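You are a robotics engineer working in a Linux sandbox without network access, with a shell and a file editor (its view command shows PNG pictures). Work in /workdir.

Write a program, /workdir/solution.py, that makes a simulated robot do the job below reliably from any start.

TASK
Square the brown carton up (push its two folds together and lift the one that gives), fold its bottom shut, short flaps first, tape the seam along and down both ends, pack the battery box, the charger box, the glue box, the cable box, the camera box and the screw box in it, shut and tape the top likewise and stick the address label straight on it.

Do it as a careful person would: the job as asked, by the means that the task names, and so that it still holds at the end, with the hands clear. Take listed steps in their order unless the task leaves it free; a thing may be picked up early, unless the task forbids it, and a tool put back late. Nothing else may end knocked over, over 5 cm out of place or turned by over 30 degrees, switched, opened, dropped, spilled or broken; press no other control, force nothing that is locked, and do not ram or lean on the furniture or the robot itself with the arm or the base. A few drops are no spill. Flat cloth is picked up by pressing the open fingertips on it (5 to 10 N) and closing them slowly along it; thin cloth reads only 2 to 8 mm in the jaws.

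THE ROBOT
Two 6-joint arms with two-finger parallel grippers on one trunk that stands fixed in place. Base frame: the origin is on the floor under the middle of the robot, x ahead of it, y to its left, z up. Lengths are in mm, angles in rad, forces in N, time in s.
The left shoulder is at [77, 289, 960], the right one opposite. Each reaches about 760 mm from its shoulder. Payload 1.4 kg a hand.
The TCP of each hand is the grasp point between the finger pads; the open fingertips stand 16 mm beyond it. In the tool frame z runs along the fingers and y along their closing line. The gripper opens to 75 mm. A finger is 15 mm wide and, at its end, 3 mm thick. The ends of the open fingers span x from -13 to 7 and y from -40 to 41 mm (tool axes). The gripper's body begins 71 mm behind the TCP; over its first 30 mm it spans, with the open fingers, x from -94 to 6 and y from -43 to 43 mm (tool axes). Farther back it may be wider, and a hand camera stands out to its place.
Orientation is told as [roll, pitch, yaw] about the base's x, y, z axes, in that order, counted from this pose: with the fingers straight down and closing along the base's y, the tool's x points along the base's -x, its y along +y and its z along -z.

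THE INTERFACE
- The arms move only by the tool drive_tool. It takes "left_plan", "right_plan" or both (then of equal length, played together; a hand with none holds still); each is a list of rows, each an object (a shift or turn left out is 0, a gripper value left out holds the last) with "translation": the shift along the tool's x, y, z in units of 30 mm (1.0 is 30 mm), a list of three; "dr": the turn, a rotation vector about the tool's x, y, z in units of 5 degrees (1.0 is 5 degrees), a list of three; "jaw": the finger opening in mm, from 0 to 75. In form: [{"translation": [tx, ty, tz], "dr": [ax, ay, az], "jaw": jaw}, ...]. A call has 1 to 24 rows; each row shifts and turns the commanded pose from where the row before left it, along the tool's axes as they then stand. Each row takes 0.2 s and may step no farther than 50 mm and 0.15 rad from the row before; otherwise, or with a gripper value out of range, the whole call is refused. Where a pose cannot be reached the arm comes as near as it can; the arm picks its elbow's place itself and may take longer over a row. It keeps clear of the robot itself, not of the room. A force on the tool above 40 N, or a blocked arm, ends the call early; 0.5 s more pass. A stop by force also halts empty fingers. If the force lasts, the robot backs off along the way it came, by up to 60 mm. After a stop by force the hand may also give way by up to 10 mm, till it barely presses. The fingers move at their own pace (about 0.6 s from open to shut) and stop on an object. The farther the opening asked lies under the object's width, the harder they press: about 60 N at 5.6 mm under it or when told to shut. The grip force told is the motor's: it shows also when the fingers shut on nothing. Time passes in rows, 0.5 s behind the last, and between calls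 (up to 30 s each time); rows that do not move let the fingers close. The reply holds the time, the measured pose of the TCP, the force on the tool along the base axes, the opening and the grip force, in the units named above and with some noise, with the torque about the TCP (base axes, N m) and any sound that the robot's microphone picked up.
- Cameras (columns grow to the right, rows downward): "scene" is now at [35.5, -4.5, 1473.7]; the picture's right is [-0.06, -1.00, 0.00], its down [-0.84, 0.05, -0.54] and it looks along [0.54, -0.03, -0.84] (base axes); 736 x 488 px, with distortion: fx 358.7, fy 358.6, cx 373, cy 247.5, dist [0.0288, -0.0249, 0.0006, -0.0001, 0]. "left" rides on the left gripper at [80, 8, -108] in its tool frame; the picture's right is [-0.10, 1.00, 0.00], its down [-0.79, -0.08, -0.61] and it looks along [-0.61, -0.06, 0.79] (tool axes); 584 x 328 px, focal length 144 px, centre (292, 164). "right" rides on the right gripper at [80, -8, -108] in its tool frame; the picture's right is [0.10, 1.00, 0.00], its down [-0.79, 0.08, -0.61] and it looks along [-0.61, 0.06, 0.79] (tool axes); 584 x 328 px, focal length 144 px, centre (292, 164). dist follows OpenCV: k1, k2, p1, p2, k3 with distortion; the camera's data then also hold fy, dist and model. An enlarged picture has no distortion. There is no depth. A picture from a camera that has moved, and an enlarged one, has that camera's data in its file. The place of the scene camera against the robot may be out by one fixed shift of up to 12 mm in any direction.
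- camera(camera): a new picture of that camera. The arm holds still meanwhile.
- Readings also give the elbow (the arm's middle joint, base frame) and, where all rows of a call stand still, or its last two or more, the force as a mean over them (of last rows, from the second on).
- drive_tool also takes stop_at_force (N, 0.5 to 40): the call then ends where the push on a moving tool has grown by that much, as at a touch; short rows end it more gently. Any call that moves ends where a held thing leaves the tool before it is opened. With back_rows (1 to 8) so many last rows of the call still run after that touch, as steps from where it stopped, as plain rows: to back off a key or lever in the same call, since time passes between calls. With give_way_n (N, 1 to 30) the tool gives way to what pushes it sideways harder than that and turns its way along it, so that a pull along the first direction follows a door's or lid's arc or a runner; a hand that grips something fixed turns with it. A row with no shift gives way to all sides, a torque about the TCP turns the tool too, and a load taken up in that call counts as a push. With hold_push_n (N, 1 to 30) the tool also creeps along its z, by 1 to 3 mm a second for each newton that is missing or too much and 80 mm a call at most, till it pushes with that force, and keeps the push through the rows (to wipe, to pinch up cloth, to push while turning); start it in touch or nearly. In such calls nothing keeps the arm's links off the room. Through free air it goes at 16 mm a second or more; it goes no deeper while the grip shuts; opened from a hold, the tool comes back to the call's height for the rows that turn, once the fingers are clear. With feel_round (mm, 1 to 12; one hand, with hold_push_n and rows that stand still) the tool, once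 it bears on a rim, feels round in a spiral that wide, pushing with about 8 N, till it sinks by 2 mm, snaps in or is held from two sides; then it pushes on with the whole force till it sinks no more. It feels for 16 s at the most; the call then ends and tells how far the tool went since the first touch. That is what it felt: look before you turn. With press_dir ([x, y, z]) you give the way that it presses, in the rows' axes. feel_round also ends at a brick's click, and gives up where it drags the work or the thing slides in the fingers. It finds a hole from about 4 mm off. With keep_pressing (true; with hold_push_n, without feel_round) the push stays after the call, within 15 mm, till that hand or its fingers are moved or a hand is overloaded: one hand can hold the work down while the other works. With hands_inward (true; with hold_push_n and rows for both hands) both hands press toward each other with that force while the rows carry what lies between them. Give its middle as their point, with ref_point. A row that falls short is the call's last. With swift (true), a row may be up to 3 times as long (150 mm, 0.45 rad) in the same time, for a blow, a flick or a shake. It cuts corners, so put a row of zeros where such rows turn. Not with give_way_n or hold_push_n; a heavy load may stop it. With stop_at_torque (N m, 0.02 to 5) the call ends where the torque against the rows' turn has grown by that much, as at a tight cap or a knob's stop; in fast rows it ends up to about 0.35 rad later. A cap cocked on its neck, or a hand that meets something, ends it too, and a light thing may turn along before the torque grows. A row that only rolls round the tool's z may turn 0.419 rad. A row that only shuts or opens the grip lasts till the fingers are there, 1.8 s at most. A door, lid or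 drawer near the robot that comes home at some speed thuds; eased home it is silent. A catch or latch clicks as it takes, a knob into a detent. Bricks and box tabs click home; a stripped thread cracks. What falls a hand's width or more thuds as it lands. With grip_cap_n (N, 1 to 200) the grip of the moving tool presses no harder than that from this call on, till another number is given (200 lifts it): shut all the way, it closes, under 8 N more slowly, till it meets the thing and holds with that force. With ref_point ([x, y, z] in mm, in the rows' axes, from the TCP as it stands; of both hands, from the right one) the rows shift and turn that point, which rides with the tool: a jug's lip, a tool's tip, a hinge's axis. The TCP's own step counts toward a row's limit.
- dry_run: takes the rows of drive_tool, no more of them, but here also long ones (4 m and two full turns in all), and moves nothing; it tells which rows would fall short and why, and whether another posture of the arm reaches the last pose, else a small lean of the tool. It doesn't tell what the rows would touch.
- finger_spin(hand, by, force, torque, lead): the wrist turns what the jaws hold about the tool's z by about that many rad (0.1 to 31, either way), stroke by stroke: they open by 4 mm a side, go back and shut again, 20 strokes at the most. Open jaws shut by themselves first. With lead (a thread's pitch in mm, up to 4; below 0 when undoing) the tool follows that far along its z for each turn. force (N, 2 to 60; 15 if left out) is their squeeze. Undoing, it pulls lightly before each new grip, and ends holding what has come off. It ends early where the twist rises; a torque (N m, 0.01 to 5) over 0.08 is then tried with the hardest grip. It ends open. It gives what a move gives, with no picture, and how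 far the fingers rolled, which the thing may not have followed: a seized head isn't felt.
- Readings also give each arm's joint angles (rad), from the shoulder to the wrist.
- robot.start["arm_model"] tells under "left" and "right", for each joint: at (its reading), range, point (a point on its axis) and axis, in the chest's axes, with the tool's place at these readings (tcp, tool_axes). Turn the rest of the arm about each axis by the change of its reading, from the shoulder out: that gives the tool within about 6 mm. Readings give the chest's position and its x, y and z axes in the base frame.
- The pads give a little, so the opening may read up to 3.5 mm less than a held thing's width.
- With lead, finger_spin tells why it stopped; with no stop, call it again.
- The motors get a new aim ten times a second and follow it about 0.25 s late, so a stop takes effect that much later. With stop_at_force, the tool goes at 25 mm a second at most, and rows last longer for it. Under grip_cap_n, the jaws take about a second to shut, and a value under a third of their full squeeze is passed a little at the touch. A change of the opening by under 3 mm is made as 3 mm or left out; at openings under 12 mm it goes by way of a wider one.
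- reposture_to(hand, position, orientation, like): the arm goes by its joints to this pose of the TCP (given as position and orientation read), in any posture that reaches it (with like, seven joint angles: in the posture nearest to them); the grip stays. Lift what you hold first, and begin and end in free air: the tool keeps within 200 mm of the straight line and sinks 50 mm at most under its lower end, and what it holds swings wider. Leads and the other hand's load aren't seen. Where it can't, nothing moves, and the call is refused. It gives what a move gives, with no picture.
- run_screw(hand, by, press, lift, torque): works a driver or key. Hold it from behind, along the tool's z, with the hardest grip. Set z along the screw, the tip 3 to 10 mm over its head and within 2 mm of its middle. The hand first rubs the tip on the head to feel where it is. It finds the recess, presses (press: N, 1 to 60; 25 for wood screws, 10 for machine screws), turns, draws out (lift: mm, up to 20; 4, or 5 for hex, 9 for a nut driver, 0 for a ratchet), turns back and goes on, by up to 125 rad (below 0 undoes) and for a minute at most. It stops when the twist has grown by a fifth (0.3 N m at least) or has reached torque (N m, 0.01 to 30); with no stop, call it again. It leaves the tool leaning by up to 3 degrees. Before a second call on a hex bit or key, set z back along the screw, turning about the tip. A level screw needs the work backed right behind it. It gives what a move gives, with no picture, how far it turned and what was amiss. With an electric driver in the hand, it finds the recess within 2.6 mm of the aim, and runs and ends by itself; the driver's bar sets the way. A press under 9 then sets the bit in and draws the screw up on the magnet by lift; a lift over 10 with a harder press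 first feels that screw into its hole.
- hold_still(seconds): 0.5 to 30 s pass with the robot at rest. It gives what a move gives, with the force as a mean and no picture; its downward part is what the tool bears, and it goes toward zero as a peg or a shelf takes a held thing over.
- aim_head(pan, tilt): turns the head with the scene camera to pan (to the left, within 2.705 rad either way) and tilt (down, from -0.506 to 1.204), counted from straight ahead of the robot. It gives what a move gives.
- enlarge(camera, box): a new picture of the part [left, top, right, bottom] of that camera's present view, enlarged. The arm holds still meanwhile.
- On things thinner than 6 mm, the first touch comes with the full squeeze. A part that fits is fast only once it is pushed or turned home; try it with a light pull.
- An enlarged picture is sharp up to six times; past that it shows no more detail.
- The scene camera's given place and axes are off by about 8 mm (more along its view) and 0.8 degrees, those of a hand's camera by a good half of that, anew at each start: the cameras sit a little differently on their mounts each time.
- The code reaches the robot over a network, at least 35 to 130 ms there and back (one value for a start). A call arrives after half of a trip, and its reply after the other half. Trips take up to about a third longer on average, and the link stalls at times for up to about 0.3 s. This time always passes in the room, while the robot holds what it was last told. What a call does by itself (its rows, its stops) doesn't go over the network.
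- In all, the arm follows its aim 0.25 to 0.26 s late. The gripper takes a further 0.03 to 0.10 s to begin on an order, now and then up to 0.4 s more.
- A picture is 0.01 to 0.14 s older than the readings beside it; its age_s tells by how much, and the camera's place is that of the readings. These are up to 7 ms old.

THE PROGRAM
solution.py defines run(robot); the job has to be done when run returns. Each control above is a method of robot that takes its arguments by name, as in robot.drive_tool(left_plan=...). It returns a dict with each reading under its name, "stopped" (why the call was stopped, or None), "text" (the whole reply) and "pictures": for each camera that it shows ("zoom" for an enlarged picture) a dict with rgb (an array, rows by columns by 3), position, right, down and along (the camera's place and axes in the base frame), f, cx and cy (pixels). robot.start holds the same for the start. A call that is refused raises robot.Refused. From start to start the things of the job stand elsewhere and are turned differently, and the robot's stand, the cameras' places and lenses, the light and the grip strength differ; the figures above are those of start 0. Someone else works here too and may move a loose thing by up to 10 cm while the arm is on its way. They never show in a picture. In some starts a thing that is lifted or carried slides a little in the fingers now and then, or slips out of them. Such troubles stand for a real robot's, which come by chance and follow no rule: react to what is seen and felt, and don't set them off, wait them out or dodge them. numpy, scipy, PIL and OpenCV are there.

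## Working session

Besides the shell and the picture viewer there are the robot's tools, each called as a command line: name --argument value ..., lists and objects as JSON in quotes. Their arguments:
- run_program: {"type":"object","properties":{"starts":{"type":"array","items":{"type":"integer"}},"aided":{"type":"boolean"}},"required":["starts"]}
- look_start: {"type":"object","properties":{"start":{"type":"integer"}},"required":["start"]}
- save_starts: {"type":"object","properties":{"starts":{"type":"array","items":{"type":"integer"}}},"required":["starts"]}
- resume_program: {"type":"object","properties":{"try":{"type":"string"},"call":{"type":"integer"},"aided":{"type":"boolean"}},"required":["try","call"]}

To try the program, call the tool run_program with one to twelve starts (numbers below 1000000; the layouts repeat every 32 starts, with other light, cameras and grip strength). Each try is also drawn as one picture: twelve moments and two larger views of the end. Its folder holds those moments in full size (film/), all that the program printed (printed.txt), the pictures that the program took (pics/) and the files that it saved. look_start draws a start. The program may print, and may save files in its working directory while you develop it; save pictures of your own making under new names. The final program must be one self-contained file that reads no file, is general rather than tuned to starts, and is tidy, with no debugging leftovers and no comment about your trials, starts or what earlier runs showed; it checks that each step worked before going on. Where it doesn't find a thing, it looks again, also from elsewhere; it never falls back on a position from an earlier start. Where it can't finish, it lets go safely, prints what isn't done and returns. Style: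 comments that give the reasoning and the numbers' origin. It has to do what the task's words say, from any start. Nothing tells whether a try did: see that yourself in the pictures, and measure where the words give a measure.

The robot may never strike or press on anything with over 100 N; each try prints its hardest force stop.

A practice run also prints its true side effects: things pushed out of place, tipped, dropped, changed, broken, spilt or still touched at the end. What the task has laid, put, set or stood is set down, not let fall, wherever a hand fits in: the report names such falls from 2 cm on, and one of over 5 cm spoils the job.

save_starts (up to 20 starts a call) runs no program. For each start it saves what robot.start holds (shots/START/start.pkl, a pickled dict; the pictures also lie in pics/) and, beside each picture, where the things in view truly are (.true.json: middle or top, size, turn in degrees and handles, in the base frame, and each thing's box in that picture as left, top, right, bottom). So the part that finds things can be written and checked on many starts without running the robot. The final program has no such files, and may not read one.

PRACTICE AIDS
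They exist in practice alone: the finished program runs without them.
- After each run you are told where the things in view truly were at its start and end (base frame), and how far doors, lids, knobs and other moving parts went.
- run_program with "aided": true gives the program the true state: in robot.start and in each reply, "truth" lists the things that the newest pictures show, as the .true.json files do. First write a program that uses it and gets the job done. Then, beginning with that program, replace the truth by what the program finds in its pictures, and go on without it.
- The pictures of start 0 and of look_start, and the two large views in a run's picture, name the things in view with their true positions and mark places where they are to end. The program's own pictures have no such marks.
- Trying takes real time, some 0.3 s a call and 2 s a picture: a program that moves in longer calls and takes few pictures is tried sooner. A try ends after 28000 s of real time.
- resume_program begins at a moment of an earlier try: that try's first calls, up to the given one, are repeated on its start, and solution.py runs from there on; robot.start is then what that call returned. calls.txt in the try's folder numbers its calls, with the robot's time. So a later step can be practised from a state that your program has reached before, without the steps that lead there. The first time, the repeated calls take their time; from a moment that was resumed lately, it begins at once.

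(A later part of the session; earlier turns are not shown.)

run_program --starts '[19,0]' --aided true

```text
start 19: the program ran to its end; ended at 871 s after 483 calls; force stops 1, the hardest at 40 N; side effects: none; picture: runs/068_start19/film.png
truly, at the start (base frame, mm): battery box middle [333.0, 139.0, 749.0], turned -29.0 degrees; brown carton inside top [439.0, -35.0, 828.0], turned -75.0 degrees; charger box middle [343.0, 254.0, 757.0], turned -23.0 degrees; glue box middle [514.0, 265.0, 753.0], turned 80.0 degrees; cable box middle [321.0, 376.0, 752.0], turned -53.0 degrees; camera box middle [673.0, 101.0, 751.0], turned -119.0 degrees; screw box middle [441.0, 265.0, 750.0], turned 91.0 degrees; address label middle [633.0, 225.0, 815.0], turned -80.0 degrees; brown carton left bottom flap middle [386.0, -13.0, 749.0], turned to 0.0 degrees (shut 90.0, open 0.0); brown carton front bottom flap middle [391.0, -48.0, 742.0], turned to 0.0 degrees (shut 90.0, open 0.0); brown carton left wall middle [473.0, 11.0, 749.0], turned to 2.0 degrees (shut 90.0, open 0.0); brown carton back bottom flap middle [436.0, -212.0, 752.0], turned to 0.0 degrees (shut 90.0, open 0.0); brown carton back wall middle [526.0, -187.0, 752.0], turned to 178.0 degrees (shut 90.0, open 0.0); brown carton left top flap middle [560.0, 34.0, 749.0], turned to 0.0 degrees (shut 90.0, open 0.0); label feeder middle [659.0, 230.0, 777.0], turned -80.0 degrees; brown carton back top flap middle [617.0, -163.0, 752.0], turned to 0.0 degrees (shut 90.0, open 0.0)
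truly, at the end (base frame, mm): brown carton middle [559.0, -69.0, 746.0], turned -113.0 degrees; battery box middle [362.0, 448.0, 749.0], turned -44.0 degrees; brown carton inside top [517.0, -55.0, 833.0], turned -113.0 degrees; charger box middle [343.0, 254.0, 757.0], turned -23.0 degrees; glue box middle [514.0, 265.0, 753.0], turned 80.0 degrees; cable box middle [321.0, 376.0, 752.0], turned -53.0 degrees; camera box middle [410.0, 345.0, 751.0], turned -89.0 degrees; screw box middle [441.0, 265.0, 750.0], turned 91.0 degrees; address label middle [633.0, 225.0, 815.0], turned -80.0 degrees
truly, parts that move: brown carton left bottom flap turns from 90 (shut) to 0 (open) degrees: 0 at the start, -1.2 to 0.1 on the way, -0.8 at the end; brown carton front bottom flap turns from 90 (shut) to 0 (open) degrees: 0 at the start, -0.1 to 0.1 on the way, 0 at the end; brown carton left wall turns from 90 (shut) to 0 (open) degrees: 2 at the start, 2 to 2 on the way, 2 at the end; brown carton back bottom flap turns from 90 (shut) to 0 (open) degrees: 0 at the start, 0 to 0 on the way, 0 at the end; brown carton back wall turns from 90 (shut) to 0 (open) degrees: 178 at the start, 178 to 178 on the way, 178 at the end; brown carton left top flap turns from 90 (shut) to 0 (open) degrees: 0 at the start, 0 to 0.4 on the way, 0.1 at the end; brown carton back top flap turns from 90 (shut) to 0 (open) degrees: 0 at the start, 0 to 0.4 on the way, 0.4 at the end; brown carton front top flap turns from 90 (shut) to 0 (open) degrees: 0 at the start, 0 to 0.2 on the way, 0.2 at the end
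square the carton up: a move was cut short (stopped in row 7 (right hand): the force on the tool passed its limit at 40 N (the readings are from after the stop); the commanded pose is now the measured one)
square the carton up: the flat carton does not follow the fingers
square the carton up: the flat carton does not follow the fingers
Not done: square the carton up; turn its bottom up; fold the short bottom flaps; fold the long bottom flaps; tape the bottom; stand it upright; pack the battery box; pack the charger box; pack the glue box; pack the cable box; pack the camera box; pack the screw box; fold the short top flaps; fold the long top flaps; tape the top; stick the label on

start 0: the program ran to its end; ended at 1233 s after 701 calls; force stops 0; side effects: none; picture: runs/068_start0/film.png
truly, at the start (base frame, mm): battery box middle [346.0, 21.0, 749.0], turned -77.0 degrees; brown carton inside top [457.0, -125.0, 828.0], turned -102.0 degrees; charger box middle [384.0, 131.0, 757.0], turned -24.0 degrees; glue box middle [626.0, 223.0, 753.0], turned -175.0 degrees; cable box middle [577.0, 56.0, 752.0], turned -111.0 degrees; camera box middle [453.0, 259.0, 751.0], turned 21.0 degrees; screw box middle [490.0, 66.0, 750.0], turned -156.0 degrees; address label middle [674.0, 63.0, 815.0], turned -78.0 degrees; brown carton left bottom flap middle [420.0, -82.0, 749.0], turned to 0.0 degrees (shut 90.0, open 0.0); brown carton front bottom flap middle [409.0, -115.0, 742.0], turned to 0.0 degrees (shut 90.0, open 0.0); brown carton back bottom flap middle [375.0, -282.0, 752.0], turned to 0.0 degrees (shut 90.0, open 0.0); brown carton left wall middle [508.0, -100.0, 749.0], turned to 2.0 degrees (shut 90.0, open 0.0); brown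 carton back wall middle [467.0, -300.0, 752.0], turned to 178.0 degrees (shut 90.0, open 0.0); brown carton left top flap middle [596.0, -118.0, 749.0], turned to 0.0 degrees (shut 90.0, open 0.0); label feeder middle [700.0, 68.0, 777.0], turned -78.0 degrees
truly, at the end (base frame, mm): brown carton middle [466.0, -53.0, 792.0], turned -100.0 degrees; battery box middle [369.0, -37.0, 756.0], turned -101.0 degrees; charger box middle [430.0, -45.0, 762.0], turned -99.0 degrees; glue box middle [320.0, -28.0, 762.0], turned 81.0 degrees; cable box middle [372.0, -35.0, 777.0], turned 80.0 degrees; camera box middle [429.0, -48.0, 790.0], turned -99.0 degrees; screw box middle [378.0, -37.0, 799.0], turned 80.0 degrees; address label middle [674.0, 63.0, 815.0], turned -78.0 degrees; brown carton right wall middle [360.0, -160.0, 792.0], turned to 89.1 degrees (shut 90.0, open 0.0); brown carton right top flap middle [367.0, -118.0, 848.0], turned to 78.8 degrees (shut 90.0, open 0.0); brown carton right bottom flap middle [367.0, -117.0, 745.0], turned to 89.7 degrees (shut 90.0, open 0.0); brown carton back wall middle [295.0, -26.0, 792.0], turned to 90.9 degrees (shut 90.0, open 0.0); brown carton back bottom flap middle [337.0, -34.0, 742.0], turned to 90.0 degrees (shut 90.0, open 0.0); brown carton back top flap middle [296.0, -27.0, 886.0], turned to 1.4 degrees (shut 90.0, open 0.0); brown carton front bottom flap middle [424.0, -46.0, 742.0], turned to 90.0 degrees (shut 90.0, open 0.0); brown carton front top flap middle [461.0, -52.0, 886.0], turned to 7.1 degrees (shut 90.0, open 0.0)
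truly, parts that move: brown carton left bottom flap turns from 90 (shut) to 0 (open) degrees: 0 at the start, 0 to 152.6 on the way, 89.7 at the end; brown carton front bottom flap turns from 90 (shut) to 0 (open) degrees: 0 at the start, -0.1 to 90.3 on the way, 90 at the end; brown carton back bottom flap turns from 90 (shut) to 0 (open) degrees: 0 at the start, 0 to 90.3 on the way, 90 at the end; brown carton left wall turns from 90 (shut) to 0 (open) degrees: 2 at the start, 2 to 93 on the way, 89.1 at the end; brown carton back wall turns from 90 (shut) to 0 (open) degrees: 178 at the start, 45 to 178 on the way, 90.9 at the end; brown carton left top flap turns from 90 (shut) to 0 (open) degrees: 0 at the start, 0 to 156.3 on the way, 92.4 at the end; brown carton front top flap turns from 90 (shut) to 0 (open) degrees: 0 at the start, 0 to 18.6 on the way, 7.1 at the end; brown carton back top flap turns from 90 (shut) to 0 (open) degrees: 0 at the start, -0.1 to 9 on the way, 1.4 at the end
the battery has slipped out
fold the long top flaps: a move was cut short (stopped in row 4 (right hand): the arm was blocked (hand on something outside); the commanded pose is now the measured one)
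fold the long top flaps: a move was cut short ({'right': 'row 24 (row 24: joint 4 at its end (1 is at the shoulder); short by 19.0 mm and 0.105 rad)'})
backing off: a move was cut short ({'right': 'row 1 (row 1: joint 4 at its end (1 is at the shoulder); short by 19.0 mm and 0.087 rad)'})
fold the long top flaps: a move was cut short ({'right': "row 16 (row 16: the arm would meet the robot's body; short by 6.0 mm and 0.017 rad)"})
backing off: a move was cut short ({'right': "row 1 (row 1: the arm would meet the robot's body; short by 30.0 mm and 0.122 rad)"})
put the tape gun back: a move was cut short ({'right': "row 1 (row 1: the arm would meet the robot's body; short by 29.0 mm and 0.105 rad)"})
backing off: a move was cut short ({'right': "row 1 (row 1: the arm would meet the robot's body; short by 31.0 mm and 0.105 rad)"})
put the tape gun back: a move was cut short ({'right': "row 1 (row 1: the arm would meet the robot's body; short by 29.0 mm and 0.105 rad)"})
backing off: a move was cut short ({'right': "row 1 (row 1: the arm would meet the robot's body; short by 29.0 mm and 0.105 rad)"})
put the tape gun back: a move was cut short ({'right': "row 1 (row 1: the arm would meet the robot's body; short by 30.0 mm and 0.105 rad)"})
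backing off: a move was cut short ({'right': "row 1 (row 1: the arm would meet the robot's body; short by 28.0 mm and 0.105 rad)"})
clear the hands: a move was cut short ({'right': "row 1 (row 1: the arm would meet the robot's body; short by 18.0 mm and 0.087 rad)"})
backing off: a move was cut short ({'right': "row 1 (row 1: the arm would meet the robot's body; short by 28.0 mm and 0.105 rad)"})
clear the hands: a move was cut short ({'right': "row 1 (row 1: the arm would meet the robot's body; short by 18.0 mm and 0.087 rad)"})
backing off: a move was cut short ({'right': "row 1 (row 1: the arm would meet the robot's body; short by 29.0 mm and 0.105 rad)"})
clear the hands: a move was cut short ({'right': "row 1 (row 1: the arm would meet the robot's body; short by 19.0 mm and 0.087 rad)"})
backing off: a move was cut short ({'right': "row 1 (row 1: the arm would meet the robot's body; short by 28.0 mm and 0.105 rad)"})
Not done: fold the long top flaps; tape the top; stick the label on; put the tape gun back; clear the hands
```

```bash
cd /workdir && grep -n -v ' m[0-9]' runs/068_start19/log.txt | cut -c1-190 | sed -n '12,75p'
```

```text
23:[ 23   45]  FIT 0.81 cpu 1.2 {'left': array([-0.5, -0.2,  0.6, -0.3, -1. ,  0.6, -1.7,  5.9, -0.2]), 'left camera': array([ 0.3, -2.9,  0.9, -0.2, -0. ,  0.1])}
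33:[ 40   78]  FIT 0.78 cpu 1.1 {'right': array([ 0.1,  0.1,  1.1,  0.6,  0.9,  3.2,  5. ,  4. , -0.6]), 'right camera': array([ 3.1,  2.9, -6.8, -0.2, -0.1,  0.1])}
34:[ 40   78]  FIT 0.83 cpu 3.0 {'scene': array([ 5.9, -5.7, -1.2, -0.5,  0.1,  0.3]), 'left': array([-0.2, -0.1,  0.4, -0.2, -1. ,  0.7, -2.2,  2.5, -0.2]), 'right': array([-0.1,  0.3,  1. 
35:[ 40   78]  FIT gun 0.97 [5] [ 494.3 -427.8   19.6] | true [505.0, -426.0, 769.0] 20.0 tilt 0 @37
36:[ 40   78]  FIT label 1.00 [6] [628.2 221.5   9.9 815. ] | true [633.0, 225.0, 815.0] -80.0 tilt 0 @40
37:[ 40   78] PLAN [400. -50.   0.] [430. -95.  44.] [400. -50.   0.] [470. -60.   0.] table [ 234. -805.  854.  527.] board [ 721.5 -181.    -2.9]
38:[ 40   78] carton [474.7 -25.2  14.7] inside [439.0, -35.0, 828.0] -75.0 
39:[ 40   78] gun [ 494.3 -427.8   19.6] [505.0, -426.0, 769.0] 20.0 tilt 0 @37
40:[ 40   78] label [628.2 221.5   9.9] [633.0, 225.0, 815.0] -80.0 tilt 0 @40
41:[ 40   78] battery [327.5 137.4 -29.8] [333.0, 139.0, 749.0] -29.0 tilt 0 @40
42:[ 40   78] charger [338.  252.9 -23.9] [343.0, 254.0, 757.0] -23.0 tilt 0 @40
43:[ 40   78] glue [508.5 263.8  78.9] [514.0, 265.0, 753.0] 80.0 tilt 0 @40
44:[ 40   78] cable [316.7 375.8 -53.8] [321.0, 376.0, 752.0] -53.0 tilt 0 @40
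45:[ 40   78] camera [666.4  97.4  61.3] [673.0, 101.0, 751.0] -119.0 tilt 0 @40
46:[ 40   78] screw [436.3 264.3 -89.3] [441.0, 265.0, 750.0] 91.0 tilt 0 @40
47:[ 40   78] ===== make room
48:[ 40   78] > make_room
49:[ 40   78]  > park battery
50:[ 40   78]   > take battery
52:[ 42   88]    FIT battery 1.00 [42] [327.8 137.7 -30. ] | true [333.0, 139.0, 749.0] -29.0 tilt 0 @42
62:[ 51   97]   > put left [359. 450. -45.]
68:[ 57  106]    FIT battery 1.00 [57] [357.9 447.9 -44.9] | true [362.0, 448.0, 749.0] -44.0 tilt 0 @57
69:[ 57  106]  > park gun
70:[ 57  106]   > take gun
72:[ 59  110]    FIT gun 0.87 [59] [ 494.7 -427.6   19.9] | true [505.0, -426.0, 769.0] 20.0 tilt 0 @59
80:[ 66  117]   > put right [ 474. -545.   20.]
86:[ 72  124]    FIT gun 0.79 [72] [ 474.3 -545.2   19.7] | true [487.0, -542.0, 769.0] 20.0 tilt 0 @72
87:[ 72  124]  > park camera
88:[ 72  124]   > take camera
90:[ 74  129]    FIT camera 0.98 [74] [671.5  78.9  62.3] | true [678.0, 59.0, 751.0] -117.0 tilt 0 @74
91:[ 74  129]   > take camera
93:[ 76  130]    FIT camera 0.50 [76] [693.5  44.9  64.5] | true [681.0, 33.0, 751.0] -117.0 tilt 0 @76
96:[ 81  139]    FIT camera 0.28 [81] [ 676.5   26.1 -103.3] | true [681.0, 33.0, 751.0] -117.0 tilt 0 @81
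97:[ 84  141]    FIT camera 1.00 [84] [671.7  28.2  62.8] | true [681.0, 33.0, 751.0] -117.0 tilt 0 @84
108:[ 97  160]   FIT camera 0.92 [97] [671.4  40.4  63.5] | true [673.0, 41.0, 751.0] -117.0 tilt 0 @97
118:[107  170]   FIT camera 0.87 [107] [636.2  52.8  62.2] | true [639.0, 53.0, 751.0] -118.0 tilt 0 @107
119:[107  170]   > take camera
121:[109  174]    FIT camera 0.91 [109] [634.2  49.   61.5] | true [639.0, 53.0, 751.0] -118.0 tilt 0 @109
130:[117  183]   > put left [404. 345.  90.]
139:[126  196]    FIT camera 0.98 [126] [403.7 342.9  89.5] | true [410.0, 345.0, 751.0] -89.0 tilt 0 @126
140:[126  196] ===== square the carton up
143:[129  202] FIT carton 0.99 [129] [472.5 -25.4  15.2   2.    0.    0.    0.    0.    0.    0.    0.    0.    0. ] | true inside [438.0, -35.0, 828.0] -74.0 
144:[129  202] > slide_flat [470. -60.  -0.]
158:[143  234] FIT carton 0.98 [143] [471. -57.   2.   2.   0.   0.   0.   0.   0.   0.   0.   0.   0.] | true inside [434.0, -57.0, 828.0] -88.0 rb=-0 
159:[143  234] > square_once
160:[143  234]  > hold_ledge
163:[146  240]   FIT carton 0.69 [146] [476.3 -60.8   2.2   2.    0.    0.    0.    0.    0.    0.    0.    0.    0. ] | true inside [434.0, -57.0, 828.0] -88.0 lb=0 fb=0 lw=2 bb=0 rb=-0 rw=
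183:[165  263]  EXC square_once Failed('a move was cut short (stopped in row 7 (right hand): the force on the tool passed its limit at 40 N (the readings are from after the stop); the comman
184:[165  263] > back_off
191:[172  278] FIT carton 0.98 [172] [485.1 -55.8   1.9   2.    0.    0.    0.    0.    0.    0.    0.    0.    0. ] | true inside [448.0, -56.0, 828.0] -88.0 
192:[172  278] > slide_flat [470. -60.  -0.]
206:[186  309] FIT carton 0.49 [186] [499.4 -64.8  -8.2   2.    0.    0.    0.    0.    0.    0.    0.    0.    0. ] | true inside [465.0, -57.0, 828.0] -98.0 
207:[189  310] FIT carton 0.96 [189] [501.1 -65.4  -8.7   2.    0.    0.    0.    0.    0.    0.    0.    0.    0. ] | true inside [465.0, -57.0, 828.0] -98.0 
208:[190  310] > slide_flat [470. -60.   0.]
222:[204  343] FIT carton 0.21 [204] [497.2 -66.6  -8.6   2.    0.    0.    0.    0.    0.    0.    0.    0.    0. ] | true inside [473.0, -58.0, 828.0] -102.0 rb=0 
223:[207  344] FIT carton 0.95 [207] [508.2 -69.4 -12.7   2.    0.    0.    0.    0.    0.    0.    0.    0.    0. ] | true inside [473.0, -58.0, 828.0] -102.0 rb=0 
224:[208  344] > slide_flat [470. -60.  -0.]
238:[222  377] FIT carton 0.13 [222] [489.7 -62.3  -8.9   2.    0.    0.    0.    0.    0.    0.    0.    0.    0. ] | true inside [480.0, -57.0, 828.0] -104.0 
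239:[225  378] FIT carton 0.94 [225] [514.8 -70.5 -14.5   2.    0.    0.    0.    0.    0.    0.    0.    0.    0. ] | true inside [480.0, -57.0, 828.0] -104.0 
240:[226  378] > slide_flat [470. -60.   0.]
254:[240  411] FIT carton 0.11 [240] [488.4 -59.1  -6.9   2.    0.    0.    0.    0.    0.    0.    0.    0.    0. ] | true inside [489.0, -55.0, 828.0] -105.0 
255:[243  412] FIT carton 0.92 [243] [523.9 -69.2 -15.6   2.    0.    0.    0.    0.    0.    0.    0.    0.    0. ] | true inside [489.0, -55.0, 828.0] -105.0 
256:[244  412] > slide_flat [470. -60.   0.]
270:[258  446] FIT carton 0.08 [258] [478.5 -61.7  -2.4   2.    0.    0.    0.    0.    0.    0.    0.    0.    0. ] | true inside [495.0, -56.0, 828.0] -109.0 
```

View /workdir/runs/068_start19/film.png

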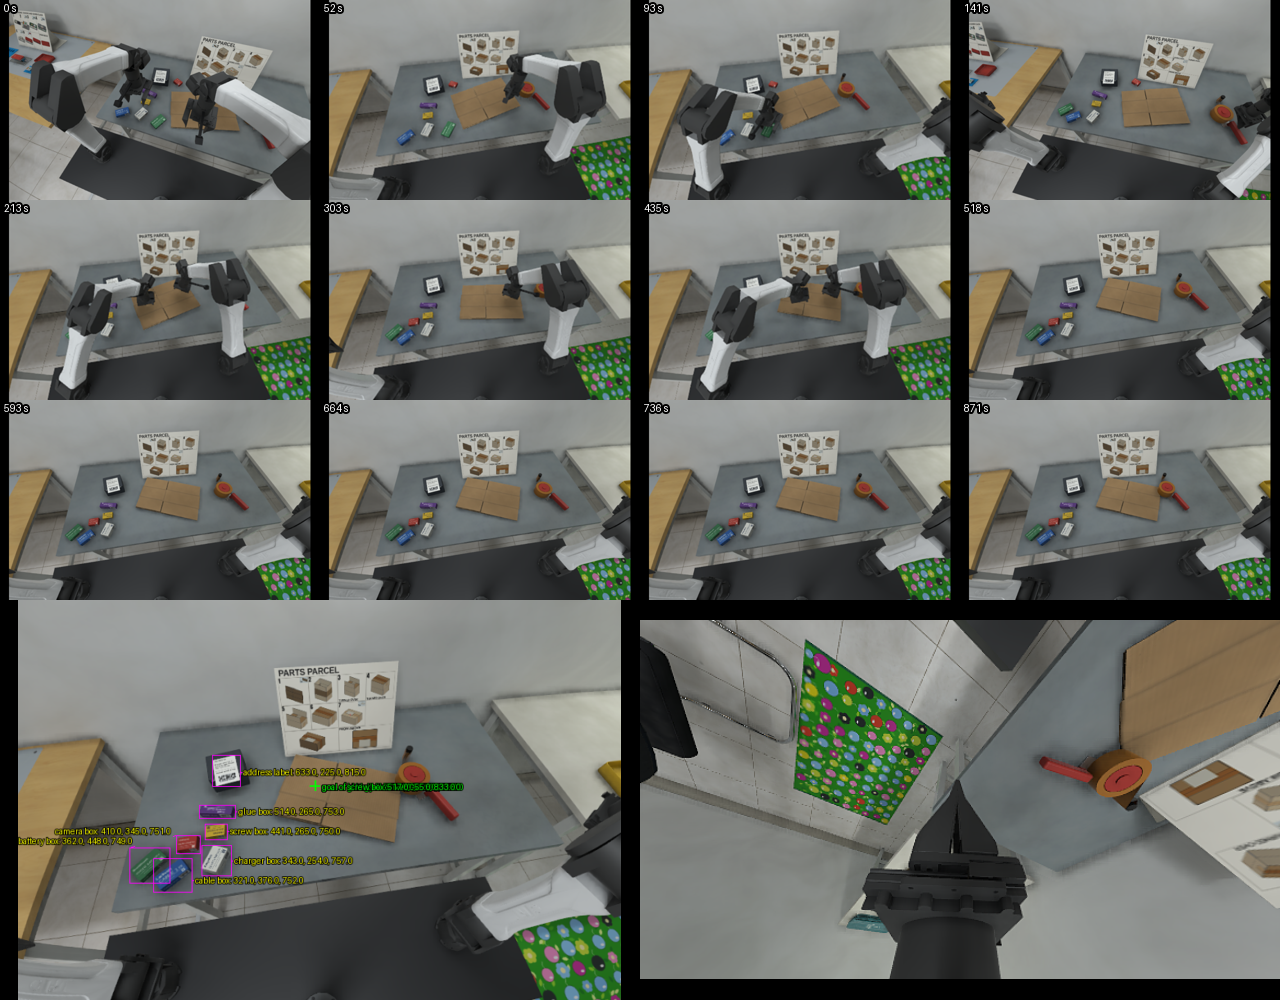

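```bash
cd /workdir && sed -n '96,118p;143,206p' runs/068_start19/log.txt | cut -c1-200
```

```text
[ 81  139]    FIT camera 0.28 [81] [ 676.5   26.1 -103.3] | true [681.0, 33.0, 751.0] -117.0 tilt 0 @81
[ 84  141]    FIT camera 1.00 [84] [671.7  28.2  62.8] | true [681.0, 33.0, 751.0] -117.0 tilt 0 @84
[ 87  148]   m24 l:[651 212 895] lag[  21 -184  -93] P[0 0 0] w0 
[ 88  150]   m7 l:[667  23 802] lag[4 5 0] P[0 0 0] w0 
[ 89  152]   m3 l:[666  24 773] lag[6 4 1] P[0 0 0] w0 
[ 90  152]   m1 l:[666  29 763] lag[ 6 -1 11] P[0 0 0] w0 
[ 91  153]   m1 l:[673  30 776] lag[-1 -2 -2] P[0 0 0] w0 
[ 92  154]   m3 l:[669  30 762] lag[ 2 -2  0] P[ 0  0 -3] w0 
[ 93  155]   m2 l:[669  30 762] lag[ 2 -2  0] P[ 0  0 -3] w0 
[ 94  156]   m2 l:[670  30 762] lag[ 2 -2  0] P[ 0  0 -3] w0 
[ 95  158]   m6 l:[637  58 755] lag[5 4 7] P[ 0  0 -3] w0 
[ 96  160]   m4 l:[645  63 801] lag[-3 -1 -4] P[0 0 0] w0 
[ 97  160]   FIT camera 0.92 [97] [671.4  40.4  63.5] | true [673.0, 41.0, 751.0] -117.0 tilt 0 @97
[ 98  161]   m2 l:[669  41 801] lag[ 2 -1  1] P[0 0 0] w0 
[ 99  162]   m3 l:[668  41 772] lag[3 0 2] P[0 0 0] w0 
[100  163]   m1 l:[669  40 770] lag[2 0 4] P[0 0 0] w0 
[101  164]   m1 l:[672  39 773] lag[-1  1  1] P[0 0 0] w0 
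[102  165]   m3 l:[669  41 763] lag[ 3 -1 -1] P[ 0  0 -3] w0 
[103  166]   m2 l:[668  41 762] lag[ 3 -1  1] P[ 0  0 -3] w0 
[104  167]   m2 l:[669  41 762] lag[2 0 0] P[ 0  0 -3] w0 
[105  169]   m6 l:[633  57 764] lag[-3  1 -2] P[ 0  0 -3] w0 
[106  170]   m4 l:[634  58 800] lag[-4  0 -3] P[0 0 0] w0 
[107  170]   FIT camera 0.87 [107] [636.2  52.8  62.2] | true [639.0, 53.0, 751.0] -118.0 tilt 0 @107
[129  202] FIT carton 0.99 [129] [472.5 -25.4  15.2   2.    0.    0.    0.    0.    0.    0.    0.    0.    0. ] | true inside [438.0, -35.0, 828.0] -74.0 
[129  202] > slide_flat [470. -60.  -0.]
[130  208]  m24 l:[482  75 790] lag[ -7 -33  -8] P[0 0 0] w0 
[131  209]  m1 l:[473  42 780] lag[ 2 -1  2] P[0 0 0] w0 
[132  213]  m18 r:[ 515 -254  782] lag[-1 -2  0] P[0 0 0] w0 
[133  214]  m2 l:[474  42 758] lag[1 0 1] P[0 0 0] w0 r:[ 513 -254  759] lag[ 1 -2  0] P[0 0 0] w0 
[134  215]  m3 l:[470  44 748] lag[ 5 -3 -1] P[ 0  0 -4] w0 r:[ 508 -255  748] lag[ 6 -1 -1] P[ 0  0 -4] w0 
[135  218]  m13 l:[485  17 748] lag[ -1 -10  -1] P[ 0  0 -4] w0 r:[ 455 -284  750] lag[-12  -9  -3] P[ 0  0 -4] w0 
[136  220]  m2 l:[486   9 749] lag[ -2 -10  -1] P[ 0  0 -4] w0 r:[ 445 -290  750] lag[-11 -10  -3] P[ 0  0 -4] w0 
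[137  220]  m1 l:[486   8 748] lag[ -3 -11  -1] P[ 0  0 -4] w0 r:[ 445 -291  750] lag[-12 -11  -3] P[ 0  0 -4] w0 
[138  221]  m1 l:[487  11 749] lag[-2 -3 -2] P[ 0  0 -4] w0 r:[ 445 -288  749] lag[ 0 -3 -2] P[ 0  0 -4] w0 
[139  222]  m4 l:[486   9 781] lag[ 0 -1  1] P[0 0 0] w0 r:[ 444 -290  782] lag[1 0 0] P[0 0 0] w0 
[140  228] m24 l:[213 548 969] lag[-62  -5  15] P[0 0 0] w0 
[141  229] m3 l:[151 543 985] lag[ 0 -1 -1] P[0 0 0] w0 
[142  234] m18 r:[ 153 -541  983] lag[-1 -2  1] P[0 0 0] w0 
[143  234] FIT carton 0.98 [143] [471. -57.   2.   2.   0.   0.   0.   0.   0.   0.   0.   0.   0.] | true inside [434.0, -57.0, 828.0] -88.0 rb=-0 
[143  234] > square_once
[143  234]  > hold_ledge
[144  239]   m24 l:[395   6 784] lag[-73 -84 -14] P[0 0 0] w0 
[145  240]   m3 l:[319 -78 768] lag[3 0 2] P[0 0 0] w0 
[146  240]   FIT carton 0.69 [146] [476.3 -60.8   2.2   2.    0.    0.    0.    0.    0.    0.    0.    0.    0. ] | true inside [434.0, -57.0, 828.0] -88.0 lb=0 fb=0 lw=2 bb=0 rb=-0 rw=2 
[147  242]   m3 l:[325 -80 749] lag[ 2 -2  1] P[0 0 0] w0 
[148  243]   m1 l:[329 -82 750] lag[-2  0  0] P[0 0 0] w0 
[149  243]   m1 l:[326 -86 751] lag[ 1  3 -1] P[0 0 0] w0 
[150  244]   m1 l:[327 -80 749] lag[ 0 -3  1] P[0 0 0] w0 
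[151  245]   m1 l:[326 -80 748] lag[ 1 -3  2] P[0 0 0] w0 
[152  246]   m4 l:[328 -81 743] lag[-1 -1 -8] P[0 0 0] w0 
[153  248]   m4 l:[331 -80 745] lag[ 0 -2  3] P[0 0 0] w0 
[154  248]   m1 l:[331 -83 749] lag[0 0 0] P[0 0 0] w0 
[155  250]   m5 l:[345 -80 747] lag[ 3 -2  2] P[0 0 0] w0 
[156  251]   m1 l:[349 -81 747] lag[-1  0  1] P[0 0 0] w0 
[157  252]   m1 l:[346 -80 748] lag[ 2 -1  1] P[0 0 0] w0 
[158  252]   m1 l:[349 -80 748] lag[-1 -1  1] P[0 0 0] w0 
[159  254]   m5 l:[347 -80 743] lag[ 1 -2  2] P[  2   0 -10] w0 
[160  257]  m13 r:[ 455 -368  770] lag[-1 -1  1] P[0 0 0] w0 
[161  258]  m2 r:[ 452 -367  751] lag[ 1 -2  0] P[0 0 0] w0 
[162  259]  m1 r:[ 454 -369  749] lag[0 1 3] P[0 0 0] w0 
[163  260]  m1 r:[ 453 -367  750] lag[ 0 -1  2] P[0 0 0] w0 
[164  261]  m4 r:[ 454 -369  738] lag[0 1 0] P[ 0  0 -4] w0 
[165  263]  m7 r:[ 452 -349  743] lag[0 0 0] P[0 0 0] w0 stopped in row 7 (right hand): the force on the tool passed its limit at 40 N (the readings are from after the stop); the commanded pose is now
[165  263]  EXC square_once Failed('a move was cut short (stopped in row 7 (right hand): the force on the tool passed its limit at 40 N (the readings are from after the stop); the commanded pose is no
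[165  263] > back_off
[166  265]  m3 l:[ 367 -107  788] lag[-16  25 -40] P[0 0 0] w0 r:[ 452 -350  743] lag[-1  1  0] P[0 0 0] w0 
[167  266]  m6 l:[ 338 -101  861] lag[ -8  24 -48] P[0 0 0] w0 
[168  268]  m6 r:[ 448 -373  800] lag[0 1 4] P[0 0 0] w0 
[169  274] m24 l:[222 534 915] lag[-70   9  69] P[0 0 0] w0 
[170  275] m3 l:[150 537 934] lag[ 2  6 50] P[0 0 0] w0 
[171  278] m12 r:[ 151 -541  982] lag[ 0 -1  2] P[0 0 0] w0 
[172  278] FIT carton 0.98 [172] [485.1 -55.8   1.9   2.    0.    0.    0.    0.    0.    0.    0.    0.    0. ] | true inside [448.0, -56.0, 828.0] -88.0 
[172  278] > slide_flat [470. -60.  -0.]
[173  284]  m24 l:[513  54 845] lag[-28 -45 -62] P[0 0 0] w0 
[174  285]  m2 l:[494 -17 832] lag[ -8  26 -50] P[0 0 0] w0 
[175  289]  m18 r:[ 489 -293  779] lag[1 2 3] P[0 0 0] w0 
[176  290]  m2 l:[495 -21 809] lag[-10  30 -50] P[0 0 0] w0 r:[ 491 -294  755] lag[0 3 4] P[0 0 0] w0 
[177  291]  m3 l:[488 -15 779] lag[ -3  24 -31] P[ 0  0 -4] w0 r:[ 484 -293  744] lag[6 3 3] P[ 0  0 -4] w0 
[178  293]  m7 l:[475 -42 777] lag[  0  23 -30] P[ 0  0 -4] w0 r:[ 472 -298  746] lag[-11   1   1] P[ 0  0 -4] w0 
[179  294]  m4 l:[475 -23 775] lag[  0  23 -27] P[ 0  0 -4] w0 r:[ 465 -298  746] lag[-12   1   1] P[ 0  0 -4] w0 
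[180  295]  m1 l:[475 -20 774] lag[  0  23 -27] P[ 0  0 -4] w0 r:[ 462 -297  746] lag[-12   0   1] P[ 0  0 -4] w0 
[181  296]  m1 l:[480 -45 783] lag[ -4  25 -36] P[ 0  0 -4] w0 r:[ 462 -298  745] lag[-1  2  2] P[ 0  0 -4] w0 
[182  298]  m4 l:[484 -46 833] lag[ -8  26 -50] P[0 0 0] w0 r:[ 463 -300  778] lag[-1  3  4] P[0 0 0] w0 
[183  303] m24 l:[235 540 923] lag[-84   3  61] P[0 0 0] w0 
[184  305] m4 l:[152 539 934] lag[ 0  4 50] P[0 0 0] w0 
[185  309] m17 r:[ 151 -542  982] lag[0 0 2] P[0 0 0] w0 
[186  309] FIT carton 0.49 [186] [499.4 -64.8  -8.2   2.    0.    0.    0.    0.    0.    0.    0.    0.    0. ] | true inside [465.0, -57.0, 828.0] -98.0 
```

```bash
cd /workdir && grep -v ' m[0-9]' runs/068_start0/log.txt | cut -c1-170 | sed -n '36,175p' | sed 's/| true inside/|/; s/  */ /g'
```

```text
[ 57 110] FIT screw 1.00 [57] [487.9 59.9 23.6] | true [490.0, 66.0, 750.0] -156.0 tilt 0 @57
[ 65 120] > put left [401. 395. 0.]
[ 71 129] FIT screw 1.00 [71] [402.9 394.5 -0.2] | true [403.0, 399.0, 750.0] -180.0 tilt 0 @71
[ 71 129] > park cable
[ 80 144] FIT cable 0.79 [80] [493. 93.4 69. ] | true [494.0, 100.0, 752.0] -110.0 tilt 0 @80
[ 80 144] > take cable
[ 83 151] FIT cable 1.00 [83] [492.9 97. 69.6] | true [494.0, 100.0, 752.0] -110.0 tilt 0 @83
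[ 88 157] > put left [341. 290. 0.]
[ 94 166] FIT cable 1.00 [94] [338.7 289.9 -0. ] | true [341.0, 294.0, 752.0] -180.0 tilt 0 @94
[ 94 166] > park battery
[ 94 166] > take battery
[ 96 170] FIT battery 1.00 [96] [344.8 16.2 -77.5] | true [346.0, 21.0, 749.0] -77.0 tilt 0 @96
[103 178] > put left [491. 365. -90.]
[111 189] FIT battery 1.00 [111] [491.8 363.5 -89.5] | true [492.0, 367.0, 749.0] -89.0 tilt 0 @111
[111 189] > park gun
[111 189] > take gun
[113 192] FIT gun 0.86 [113] [ 540.1 -530.1 3.8] | true [543.0, -523.0, 769.0] 4.0 tilt 0 @113
[122 202] > put right [ 411. -670. 20.]
[128 210] FIT gun 0.72 [128] [ 414.5 -669.1 19.8] | true [414.0, -662.0, 769.0] 20.0 tilt 0 @128
[128 210] > park glue
[128 210] > take glue
[130 214] FIT glue 1.00 [130] [625.5 216.8 5.1] | true [626.0, 223.0, 753.0] -175.0 tilt 0 @130
[137 222] > put left [356. 215. 0.]
[143 232] FIT glue 0.96 [143] [353. 214. 0.] | true [354.0, 218.0, 753.0] -180.0 tilt 0 @143
[143 232] ===== square the carton up
[146 238] FIT carton 1.00 [146] [ 498.7 -138.1 -11.8 2. 0. 0. 0. 0. 0. 0. 0. 0. 0. ] | [457.0, -125.0, 828.0] -102.0 
[146 238] > slide_flat [ 470. -160. -0.]
[160 270] FIT carton 1.00 [160] [ 473.1 -149.6 -0. 2. 0. 0. 0. 0. 0. 0. 0. 0. 0. ] | [431.0, -146.0, 828.0] -90.0 b
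[160 270] > square_once
[160 270] > hold_ledge
[163 279] FIT carton 0.89 [163] [ 477.8 -153.6 0.4 2. 0. 0. 0. 0. 0. 0. 0. 0. 0. ] | [431.0, -146.0, 828.0] -90.0
[185 307] FIT carton 1.00 [185] [ 481.2 -145.7 0.3 36.6 0. 0. 0. 0. 0. 0. 0. 0. 0. ] | [438.0, -142.0, 829.0] -89.0 
[198 354] FIT carton 0.94 [198] [ 480.7 -143.2 0.7 92.3 0.7 0. 0.5 2.8 0.3 0.2 1.2 0. 0. ] | [439.0, -141.0, 829.0] -89.0 r
[198 354] ===== turn its bottom up
[199 354] FIT carton 0.94 [199] [ 480.3 -143.8 0.7 92.5 0.6 0. 0.6 3.1 0.2 0.1 1.3 0. 0. ] | [439.0, -141.0, 829.0] -89.0 r
[199 354] > carry
[203 363] FIT carton 0.80 [202, 203] [ 483.6 -149.3 1.1 95. 0.6 0. 0.6 3.1 0.2 0.1 1.3 0. 0. ] | [439.0, -141.0, 829.0] -
[219 387] FIT carton 0.85 [219] [383.9 -42.7 -0. 92.8 0.6 0. 0.4 1.5 0.1 0.6 0.9 0. 0. ] | [341.0, -30.0, 828.0] -90.0 rb=-0 
[219 387] > carry
[223 397] FIT carton 0.92 [222, 223] [383.6 -35.2 -0.1 90.8 0.6 0. 0.4 1.5 0.1 0.6 0.9 0. 0. ] | [341.0, -30.0, 828.0] -90.0 lb=-0 lw=
[241 426] FIT carton 0.96 [241] [382. -38.6 -1.5 91.4 0.2 1.4 -0.1 1.5 -0.4 0.3 0.7 0.2 1. ] | [382.0, -33.0, 921.0] -91.0 rb=-0 
[241 426] ===== fold the short bottom flaps
[241 426] > fold_short_flaps
[242 426] FIT carton 0.97 [242] [381.9 -38.6 -1.5 91.5 0.3 1.4 -0.2 1.5 -0.5 0.3 0.8 0.3 1. ] | [382.0, -33.0, 921.0] -91.0 rb=-0 
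[245 436] FIT carton 0.94 [245] [381.8 -38.6 -1.5 91.5 0.3 1.4 -0.2 1.5 -0.5 0.3 0.8 0.3 1. ] | [382.0, -33.0, 921.0] -91.0 lb=-0 fb=-0 bb
[256 450] FOLDED inside [383.0, -34.0, 921.0] -91.0 lb=152 lw=91 lt=0 rt=-0 rw=91 rb=151 
[262 470] FIT carton 1.00 [262] [382.6 -39.2 -1.4 91.2 87. 1.4 87. -0.8 -0.6 0.3 1.1 0.2 1. ] | [383.0, -34.0, 921.0] -91.0 
[262 470] ===== fold the long bottom flaps
[262 470] > crease_long_flaps
[263 470] FIT carton 1.00 [263] [382.7 -39.2 -1.4 91.2 86. 1.5 84.4 -1. -0.7 0.3 0.6 0.2 1. ] | [383.0, -34.0, 921.0] -91.0 
[267 482] FIT carton 0.97 [267] [382.7 -39.1 -1.4 91.2 86. 1.5 84.4 -1. -0.7 0.3 0.6 0.2 1. ] | [383.0, -34.0, 921.0] -91.0 lb=90 fb=-0 bb
[277 495] FOLDED inside [382.0, -39.0, 921.0] -95.0 lb=90 fb=90 bb=86 lw=92 rw=92 rb=90 
[284 520] FIT carton 0.99 [284] [378.1 -44.5 -5.6 92. 84.9 53.1 83.6 53.6 -0. 0.3 1.7 1.1 1. ] | [380.0, -39.0, 921.0] -95.0 
[284 520] ===== tape the bottom
[284 520] > tape
[285 520] FIT carton 0.98 [285] [378.1 -44.6 -5.7 92. 84.9 53.1 82.8 53.7 0. 0.3 1.4 1.1 1. ] | [380.0, -39.0, 921.0] -95.0 
[285 520] > carry
[289 528] FIT carton 0.83 [288, 289] [379. -43.4 -5.3 91.8 84.9 53.1 82.8 53.7 0. 0.3 1.4 1.1 1. ] | [380.0, -39.0, 921.0] -95.0 lb=90 fb
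[305 554] FIT carton 1.00 [305] [ 427.6 -102. 45.3 88.4 84.9 53.4 83.1 52.2 0.5 -2.2 1.4 1.1 1. ] | [431.0, -97.0, 921.0] -45.0 
[305 554] > take gun
[307 558] FIT gun 0.98 [307] [ 412.2 -669.1 19.7] | true [414.0, -662.0, 769.0] 20.0 tilt 0 @307
[315 566] FIT carton 0.99 [315] [ 427.6 -102. 45.3 88.4 84.9 53.2 83.1 52. 0.5 -2.3 1.4 1.1 1. ] | [431.0, -97.0, 921.0] -45.0 
[315 566] > lay_tape
[317 577] > shut_long_flaps [ 427.6 -102. 45.3]
[320 584] FIT carton 0.98 [320] [ 427.9 -102.1 45.3 88.4 84.9 53.2 83.1 52. 0.5 -2.3 1.4 1.1 1. ] | [431.0, -97.0, 921.0] -45.0
[329 594] > see_gun_in_hand
[331 594] FIT slip 0.74 [330, 331] [-0.1 -0.1 -1.7 0.1 -0.8 0.4] | true [616.0, -279.0, 986.0] 135.0 tilt 90 @331
[360 649] > put right [ 412.2 -669.1 19.7]
[370 674] FIT gun 0.95 [370] [ 418.3 -668.7 19.5] | true [422.0, -661.0, 769.0] 20.0 tilt 0 @370
[372 678] FIT carton 0.93 [372] [423.7 -94.6 46.7 88.7 90. 89.3 90. 90. 0.3 -2.2 1.4 1.3 1. ] | [426.0, -90.0, 921.0] -43.0 
[373 678] TAPE True [17. 17. 16. 16. 15. 14. 12. 11. 9. 15. 14.]
[373 678] ===== stand it upright
[374 678] FIT carton 0.93 [374] [423.6 -94.5 46.8 88.7 90. 88.9 89.5 90. 0.3 -2.1 1.4 1.4 1. ] | [426.0, -90.0, 921.0] -43.0 
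[374 678] > carry
[378 688] FIT carton 0.79 [377, 378] [426.6 -94.2 46.6 88.3 90. 88.9 89.5 90. 0.3 -2.1 1.4 1.4 1. ] | [426.0, -90.0, 921.0] -43.0 lb=90 fb=
[385 697] EXC carry Failed('a move was cut short (stopped in row 4 (left hand): the arm was blocked; the commanded pose is now the measured one)')
[385 697] > back_off
[391 710] FIT carton 0.41 [391] [419. -76.6 40.2 87.8 90. 91.5 89. 90. -0.6 -6.2 1.4 0.1 1. ] | [414.0, -74.0, 921.0] -55.0 
[393 711] FIT carton 0.24 [393] [432.5 -64.7 3.3 88.7 90. 82.9 89.4 90. 0.3 -2.1 4.1 3.5 1. ] | [414.0, -74.0, 921.0] -55.0 
[393 711] FIT carton 0.92 [393] [412.3 -78.7 34.8 89. 90. 86.6 83.3 89.8 -0.4 -5.4 -1.5 1.3 1. ] | [414.0, -74.0, 921.0] -55.0 
[393 711] FIT carton 0.92 [393] [412.3 -78.9 34.8 89. 90. 86.5 89.4 89.7 -0.4 -5.7 -1.4 1.4 1. ] | [414.0, -74.0, 921.0] -55.0 
[393 711] FIT carton 0.92 [393] [412.4 -78.9 34.8 89. 90. 86.6 89.4 89.7 -0.5 -5.7 -1.4 1.4 1. ] | [414.0, -74.0, 921.0] -55.0 
[393 711] FIT carton 0.35 [393] [422.7 -67.4 50.2 83.8 90. 90.1 89.3 89.9 -3.3 -3.3 1.4 -4. 1. ] | [414.0, -74.0, 921.0] -55.0 
[393 711] FIT carton 0.19 [393] [436.9 -43.8 78.6 79.9 90. 88.9 89.5 90. -3.8 0.7 1.4 3. 1. ] | [414.0, -74.0, 921.0] -55.0 
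[393 711] FIT carton 0.24 [393] [ 497.2 -108.7 103.9 75. 90. 88.9 89.3 90. -4.6 -2.1 1.4 1. 1. ] | [414.0, -74.0, 921.0] -55.0 
[394 711] FIT carton 0.94 [394] [412. -78. 34.9 88.6 90. 88.2 89.2 89.7 0. -8.1 -3.3 1.6 1. ] | [414.0, -74.0, 921.0] -55.0 
[394 711] > carry
[398 721] FIT carton 0.83 [397, 398] [411.9 -73.9 34.4 87.6 90. 88.2 89.2 89.7 0. -8.1 -3.3 1.6 1. ] | [414.0, -74.0, 921.0] -55.0 lb=90 fb=
[404 728] EXC carry Failed('a move was cut short (stopped in row 1 (left hand): the arm was blocked; the commanded pose is now the measured one)')
[404 728] > back_off
[410 741] FIT carton 0.94 [410] [404.2 -72.9 33.7 88.6 90. 87.9 89.3 89.7 -0. -9.5 -3.6 1.4 1. ] | [406.0, -68.0, 921.0] -56.0 
[410 741] > carry
[414 750] FIT carton 0.85 [413, 414] [404.4 -68.1 33.4 87.7 90. 87.9 89.3 89.7 -0. -9.5 -3.6 1.4 1. ] | [406.0, -68.0, 921.0] -56.0 lb=90 fb=
[430 772] FIT carton 0.93 [430] [386.1 -35.8 0.7 89. 90. 89.3 87.6 89.7 0. -9.5 -0.1 0.9 1. ] | [387.0, -30.0, 921.0] -89.0 
[430 772] > carry
[434 782] FIT carton 0.87 [433, 434] [386. -33.8 0.7 88.7 90. 89.3 87.6 89.7 0. -9.5 -0.1 0.9 1. ] | [387.0, -30.0, 921.0] -89.0 lb=90 fb=
[452 810] FIT carton 1.00 [452] [375.5 -34.4 0.2 89.2 90. 89.3 87.6 92.8 0.4 3.9 0.5 0.9 2. ] | [417.0, -32.0, 899.0] -91.0 rt=-0 
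[452 810] > carry
[456 819] FIT carton 0.75 [455, 456] [377.1 -32.5 0.7 87.8 90. 89.3 87.6 92.8 0.4 3.9 0.5 0.9 2. ] | [417.0, -32.0, 899.0] -91.0 lb=90 fb=
[474 848] FIT carton 1.00 [474] [372.6 -33.7 -3.4 89. 90. 83. 87.6 92.8 0.3 3.9 -0.1 1.2 3. ] | [374.0, -29.0, 748.0] -93.0 
[474 848] ===== pack the battery box
[474 848] > pack battery
[475 848] FIT carton 1.00 [475] [372.5 -33.8 -3.4 89. 90. 75.6 87.6 92.8 0.3 3.9 -0. 1.3 3. ] | [374.0, -29.0, 748.0] -93.0 
[475 848] > carry
[479 856] FIT carton 0.65 [478, 479] [371.5 -33.7 -3.6 89.7 90. 75.6 87.6 92.8 0.3 3.9 -0. 1.3 3. ] | [374.0, -29.0, 748.0] -93.0 lb=90 lw
[495 877] FIT carton 1.00 [495] [386. -33.8 -0.1 88.9 90. 70.8 87.6 92.8 0.2 3.9 -0. 1. 3. ] | [387.0, -29.0, 748.0] -90.0 
[495 877] > take battery
[497 882] FIT battery 0.99 [497] [491.9 361.4 -89.8] | true [492.0, 367.0, 749.0] -89.0 tilt 0 @497
[505 892] EXC take Failed('a move was cut short (stopped in row 5 (left hand): the held thing left the tool; the commanded pose is now the measured one)')
[505 892] EXC pack Failed('a move was cut short (stopped in row 5 (left hand): the held thing left the tool; the commanded pose is now the measured one)')
[505 892] > back_off
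[508 896] > pack battery
[510 901] FIT carton 0.99 [510] [386.1 -33.8 -0.1 88.9 90. 67.1 87.6 92.8 0.2 3.9 -0.1 1. 3. ] | [387.0, -29.0, 748.0] -90.0 
[513 902] FIT battery 1.00 [513] [497.4 360.2 -89.9] | true [497.0, 364.0, 749.0] -90.0 tilt 0 @513
[513 902] > take battery
[515 908] FIT battery 1.00 [515] [497.2 358. -90.4] | true [497.0, 364.0, 749.0] -90.0 tilt 0 @515
[526 924] FIT carton 0.86 [526] [386.2 -33.7 0. 88.9 90. 67.1 87.6 92.8 0.2 3.9 -0.1 1. 3. ] | [387.0, -29.0, 748.0] -90.0 fb=90 lw=89 lt
[534 936] ===== pack the charger box
[534 936] > pack charger
[537 942] FIT carton 0.99 [537] [385.9 -34. -0.1 88.9 90. 64.5 87.6 92.8 0.1 3.9 0. 1.1 3. ] | [387.0, -29.0, 748.0] -90.0 
[537 942] > take charger
[539 948] FIT charger 1.00 [539] [327.5 376.4 -90.3] | true [328.0, 382.0, 757.0] -90.0 tilt 0 @539
[548 962] FIT carton 0.86 [548] [386. -33.8 -0. 88.9 90. 64.5 87.6 92.8 0.1 3.9 0. 1.1 3. ] | [387.0, -29.0, 748.0] -90.0 fb=90 lw=89 lt
[556 974] ===== pack the glue box
[556 974] > pack glue
[559 980] FIT carton 0.99 [559] [385.6 -33.9 -0.3 88.9 90. 61.3 87.6 92.8 0.3 3.9 -0.1 1. 3. ] | [387.0, -29.0, 748.0] -90.0 
[559 980] > take glue
[561 984] FIT glue 1.00 [561] [352.5 214.4 0.1] | true [354.0, 218.0, 753.0] -180.0 tilt 0 @561
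[571 1000] FIT carton 0.85 [571] [385.7 -33.7 -0.2 88.9 90. 61.3 87.6 92.8 0.3 3.9 -0.1 1. 3. ] | [387.0, -29.0, 748.0] -90.0 fb=90 lw=89 lt
[578 1011] ===== pack the cable box
[578 1011] > pack cable
[581 1018] FIT carton 0.99 [581] [385.6 -33.8 -0.3 88.9 90. 58.8 87.6 92.8 0.2 3.9 -0.1 1. 3. ] | [387.0, -29.0, 748.0] -90.0 
[581 1018] > take cable
[583 1020] FIT cable 1.00 [583] [338.5 289.8 -0. ] | true [341.0, 294.0, 752.0] -180.0 tilt 0 @583
[592 1035] FIT carton 0.82 [592] [385.6 -33.7 -0.2 88.9 90. 58.8 87.6 92.8 0.2 3.9 -0.1 1. 3. ] | [387.0, -29.0, 748.0] -90.0 fb=90 lw=89 lt
[599 1046] ===== pack the camera box
[599 1046] > pack camera
[602 1053] FIT carton 1.00 [602] [385.6 -33.8 -0.3 88.9 90. 56.4 87.6 92.8 0.2 3.9 -0.1 1.1 3. ] | [387.0, -29.0, 748.0] -90.0 
[602 1053] > take camera
[604 1056] FIT camera 1.00 [604] [451.7 254.7 20.1] | true [453.0, 259.0, 751.0] 21.0 tilt 0 @604
```

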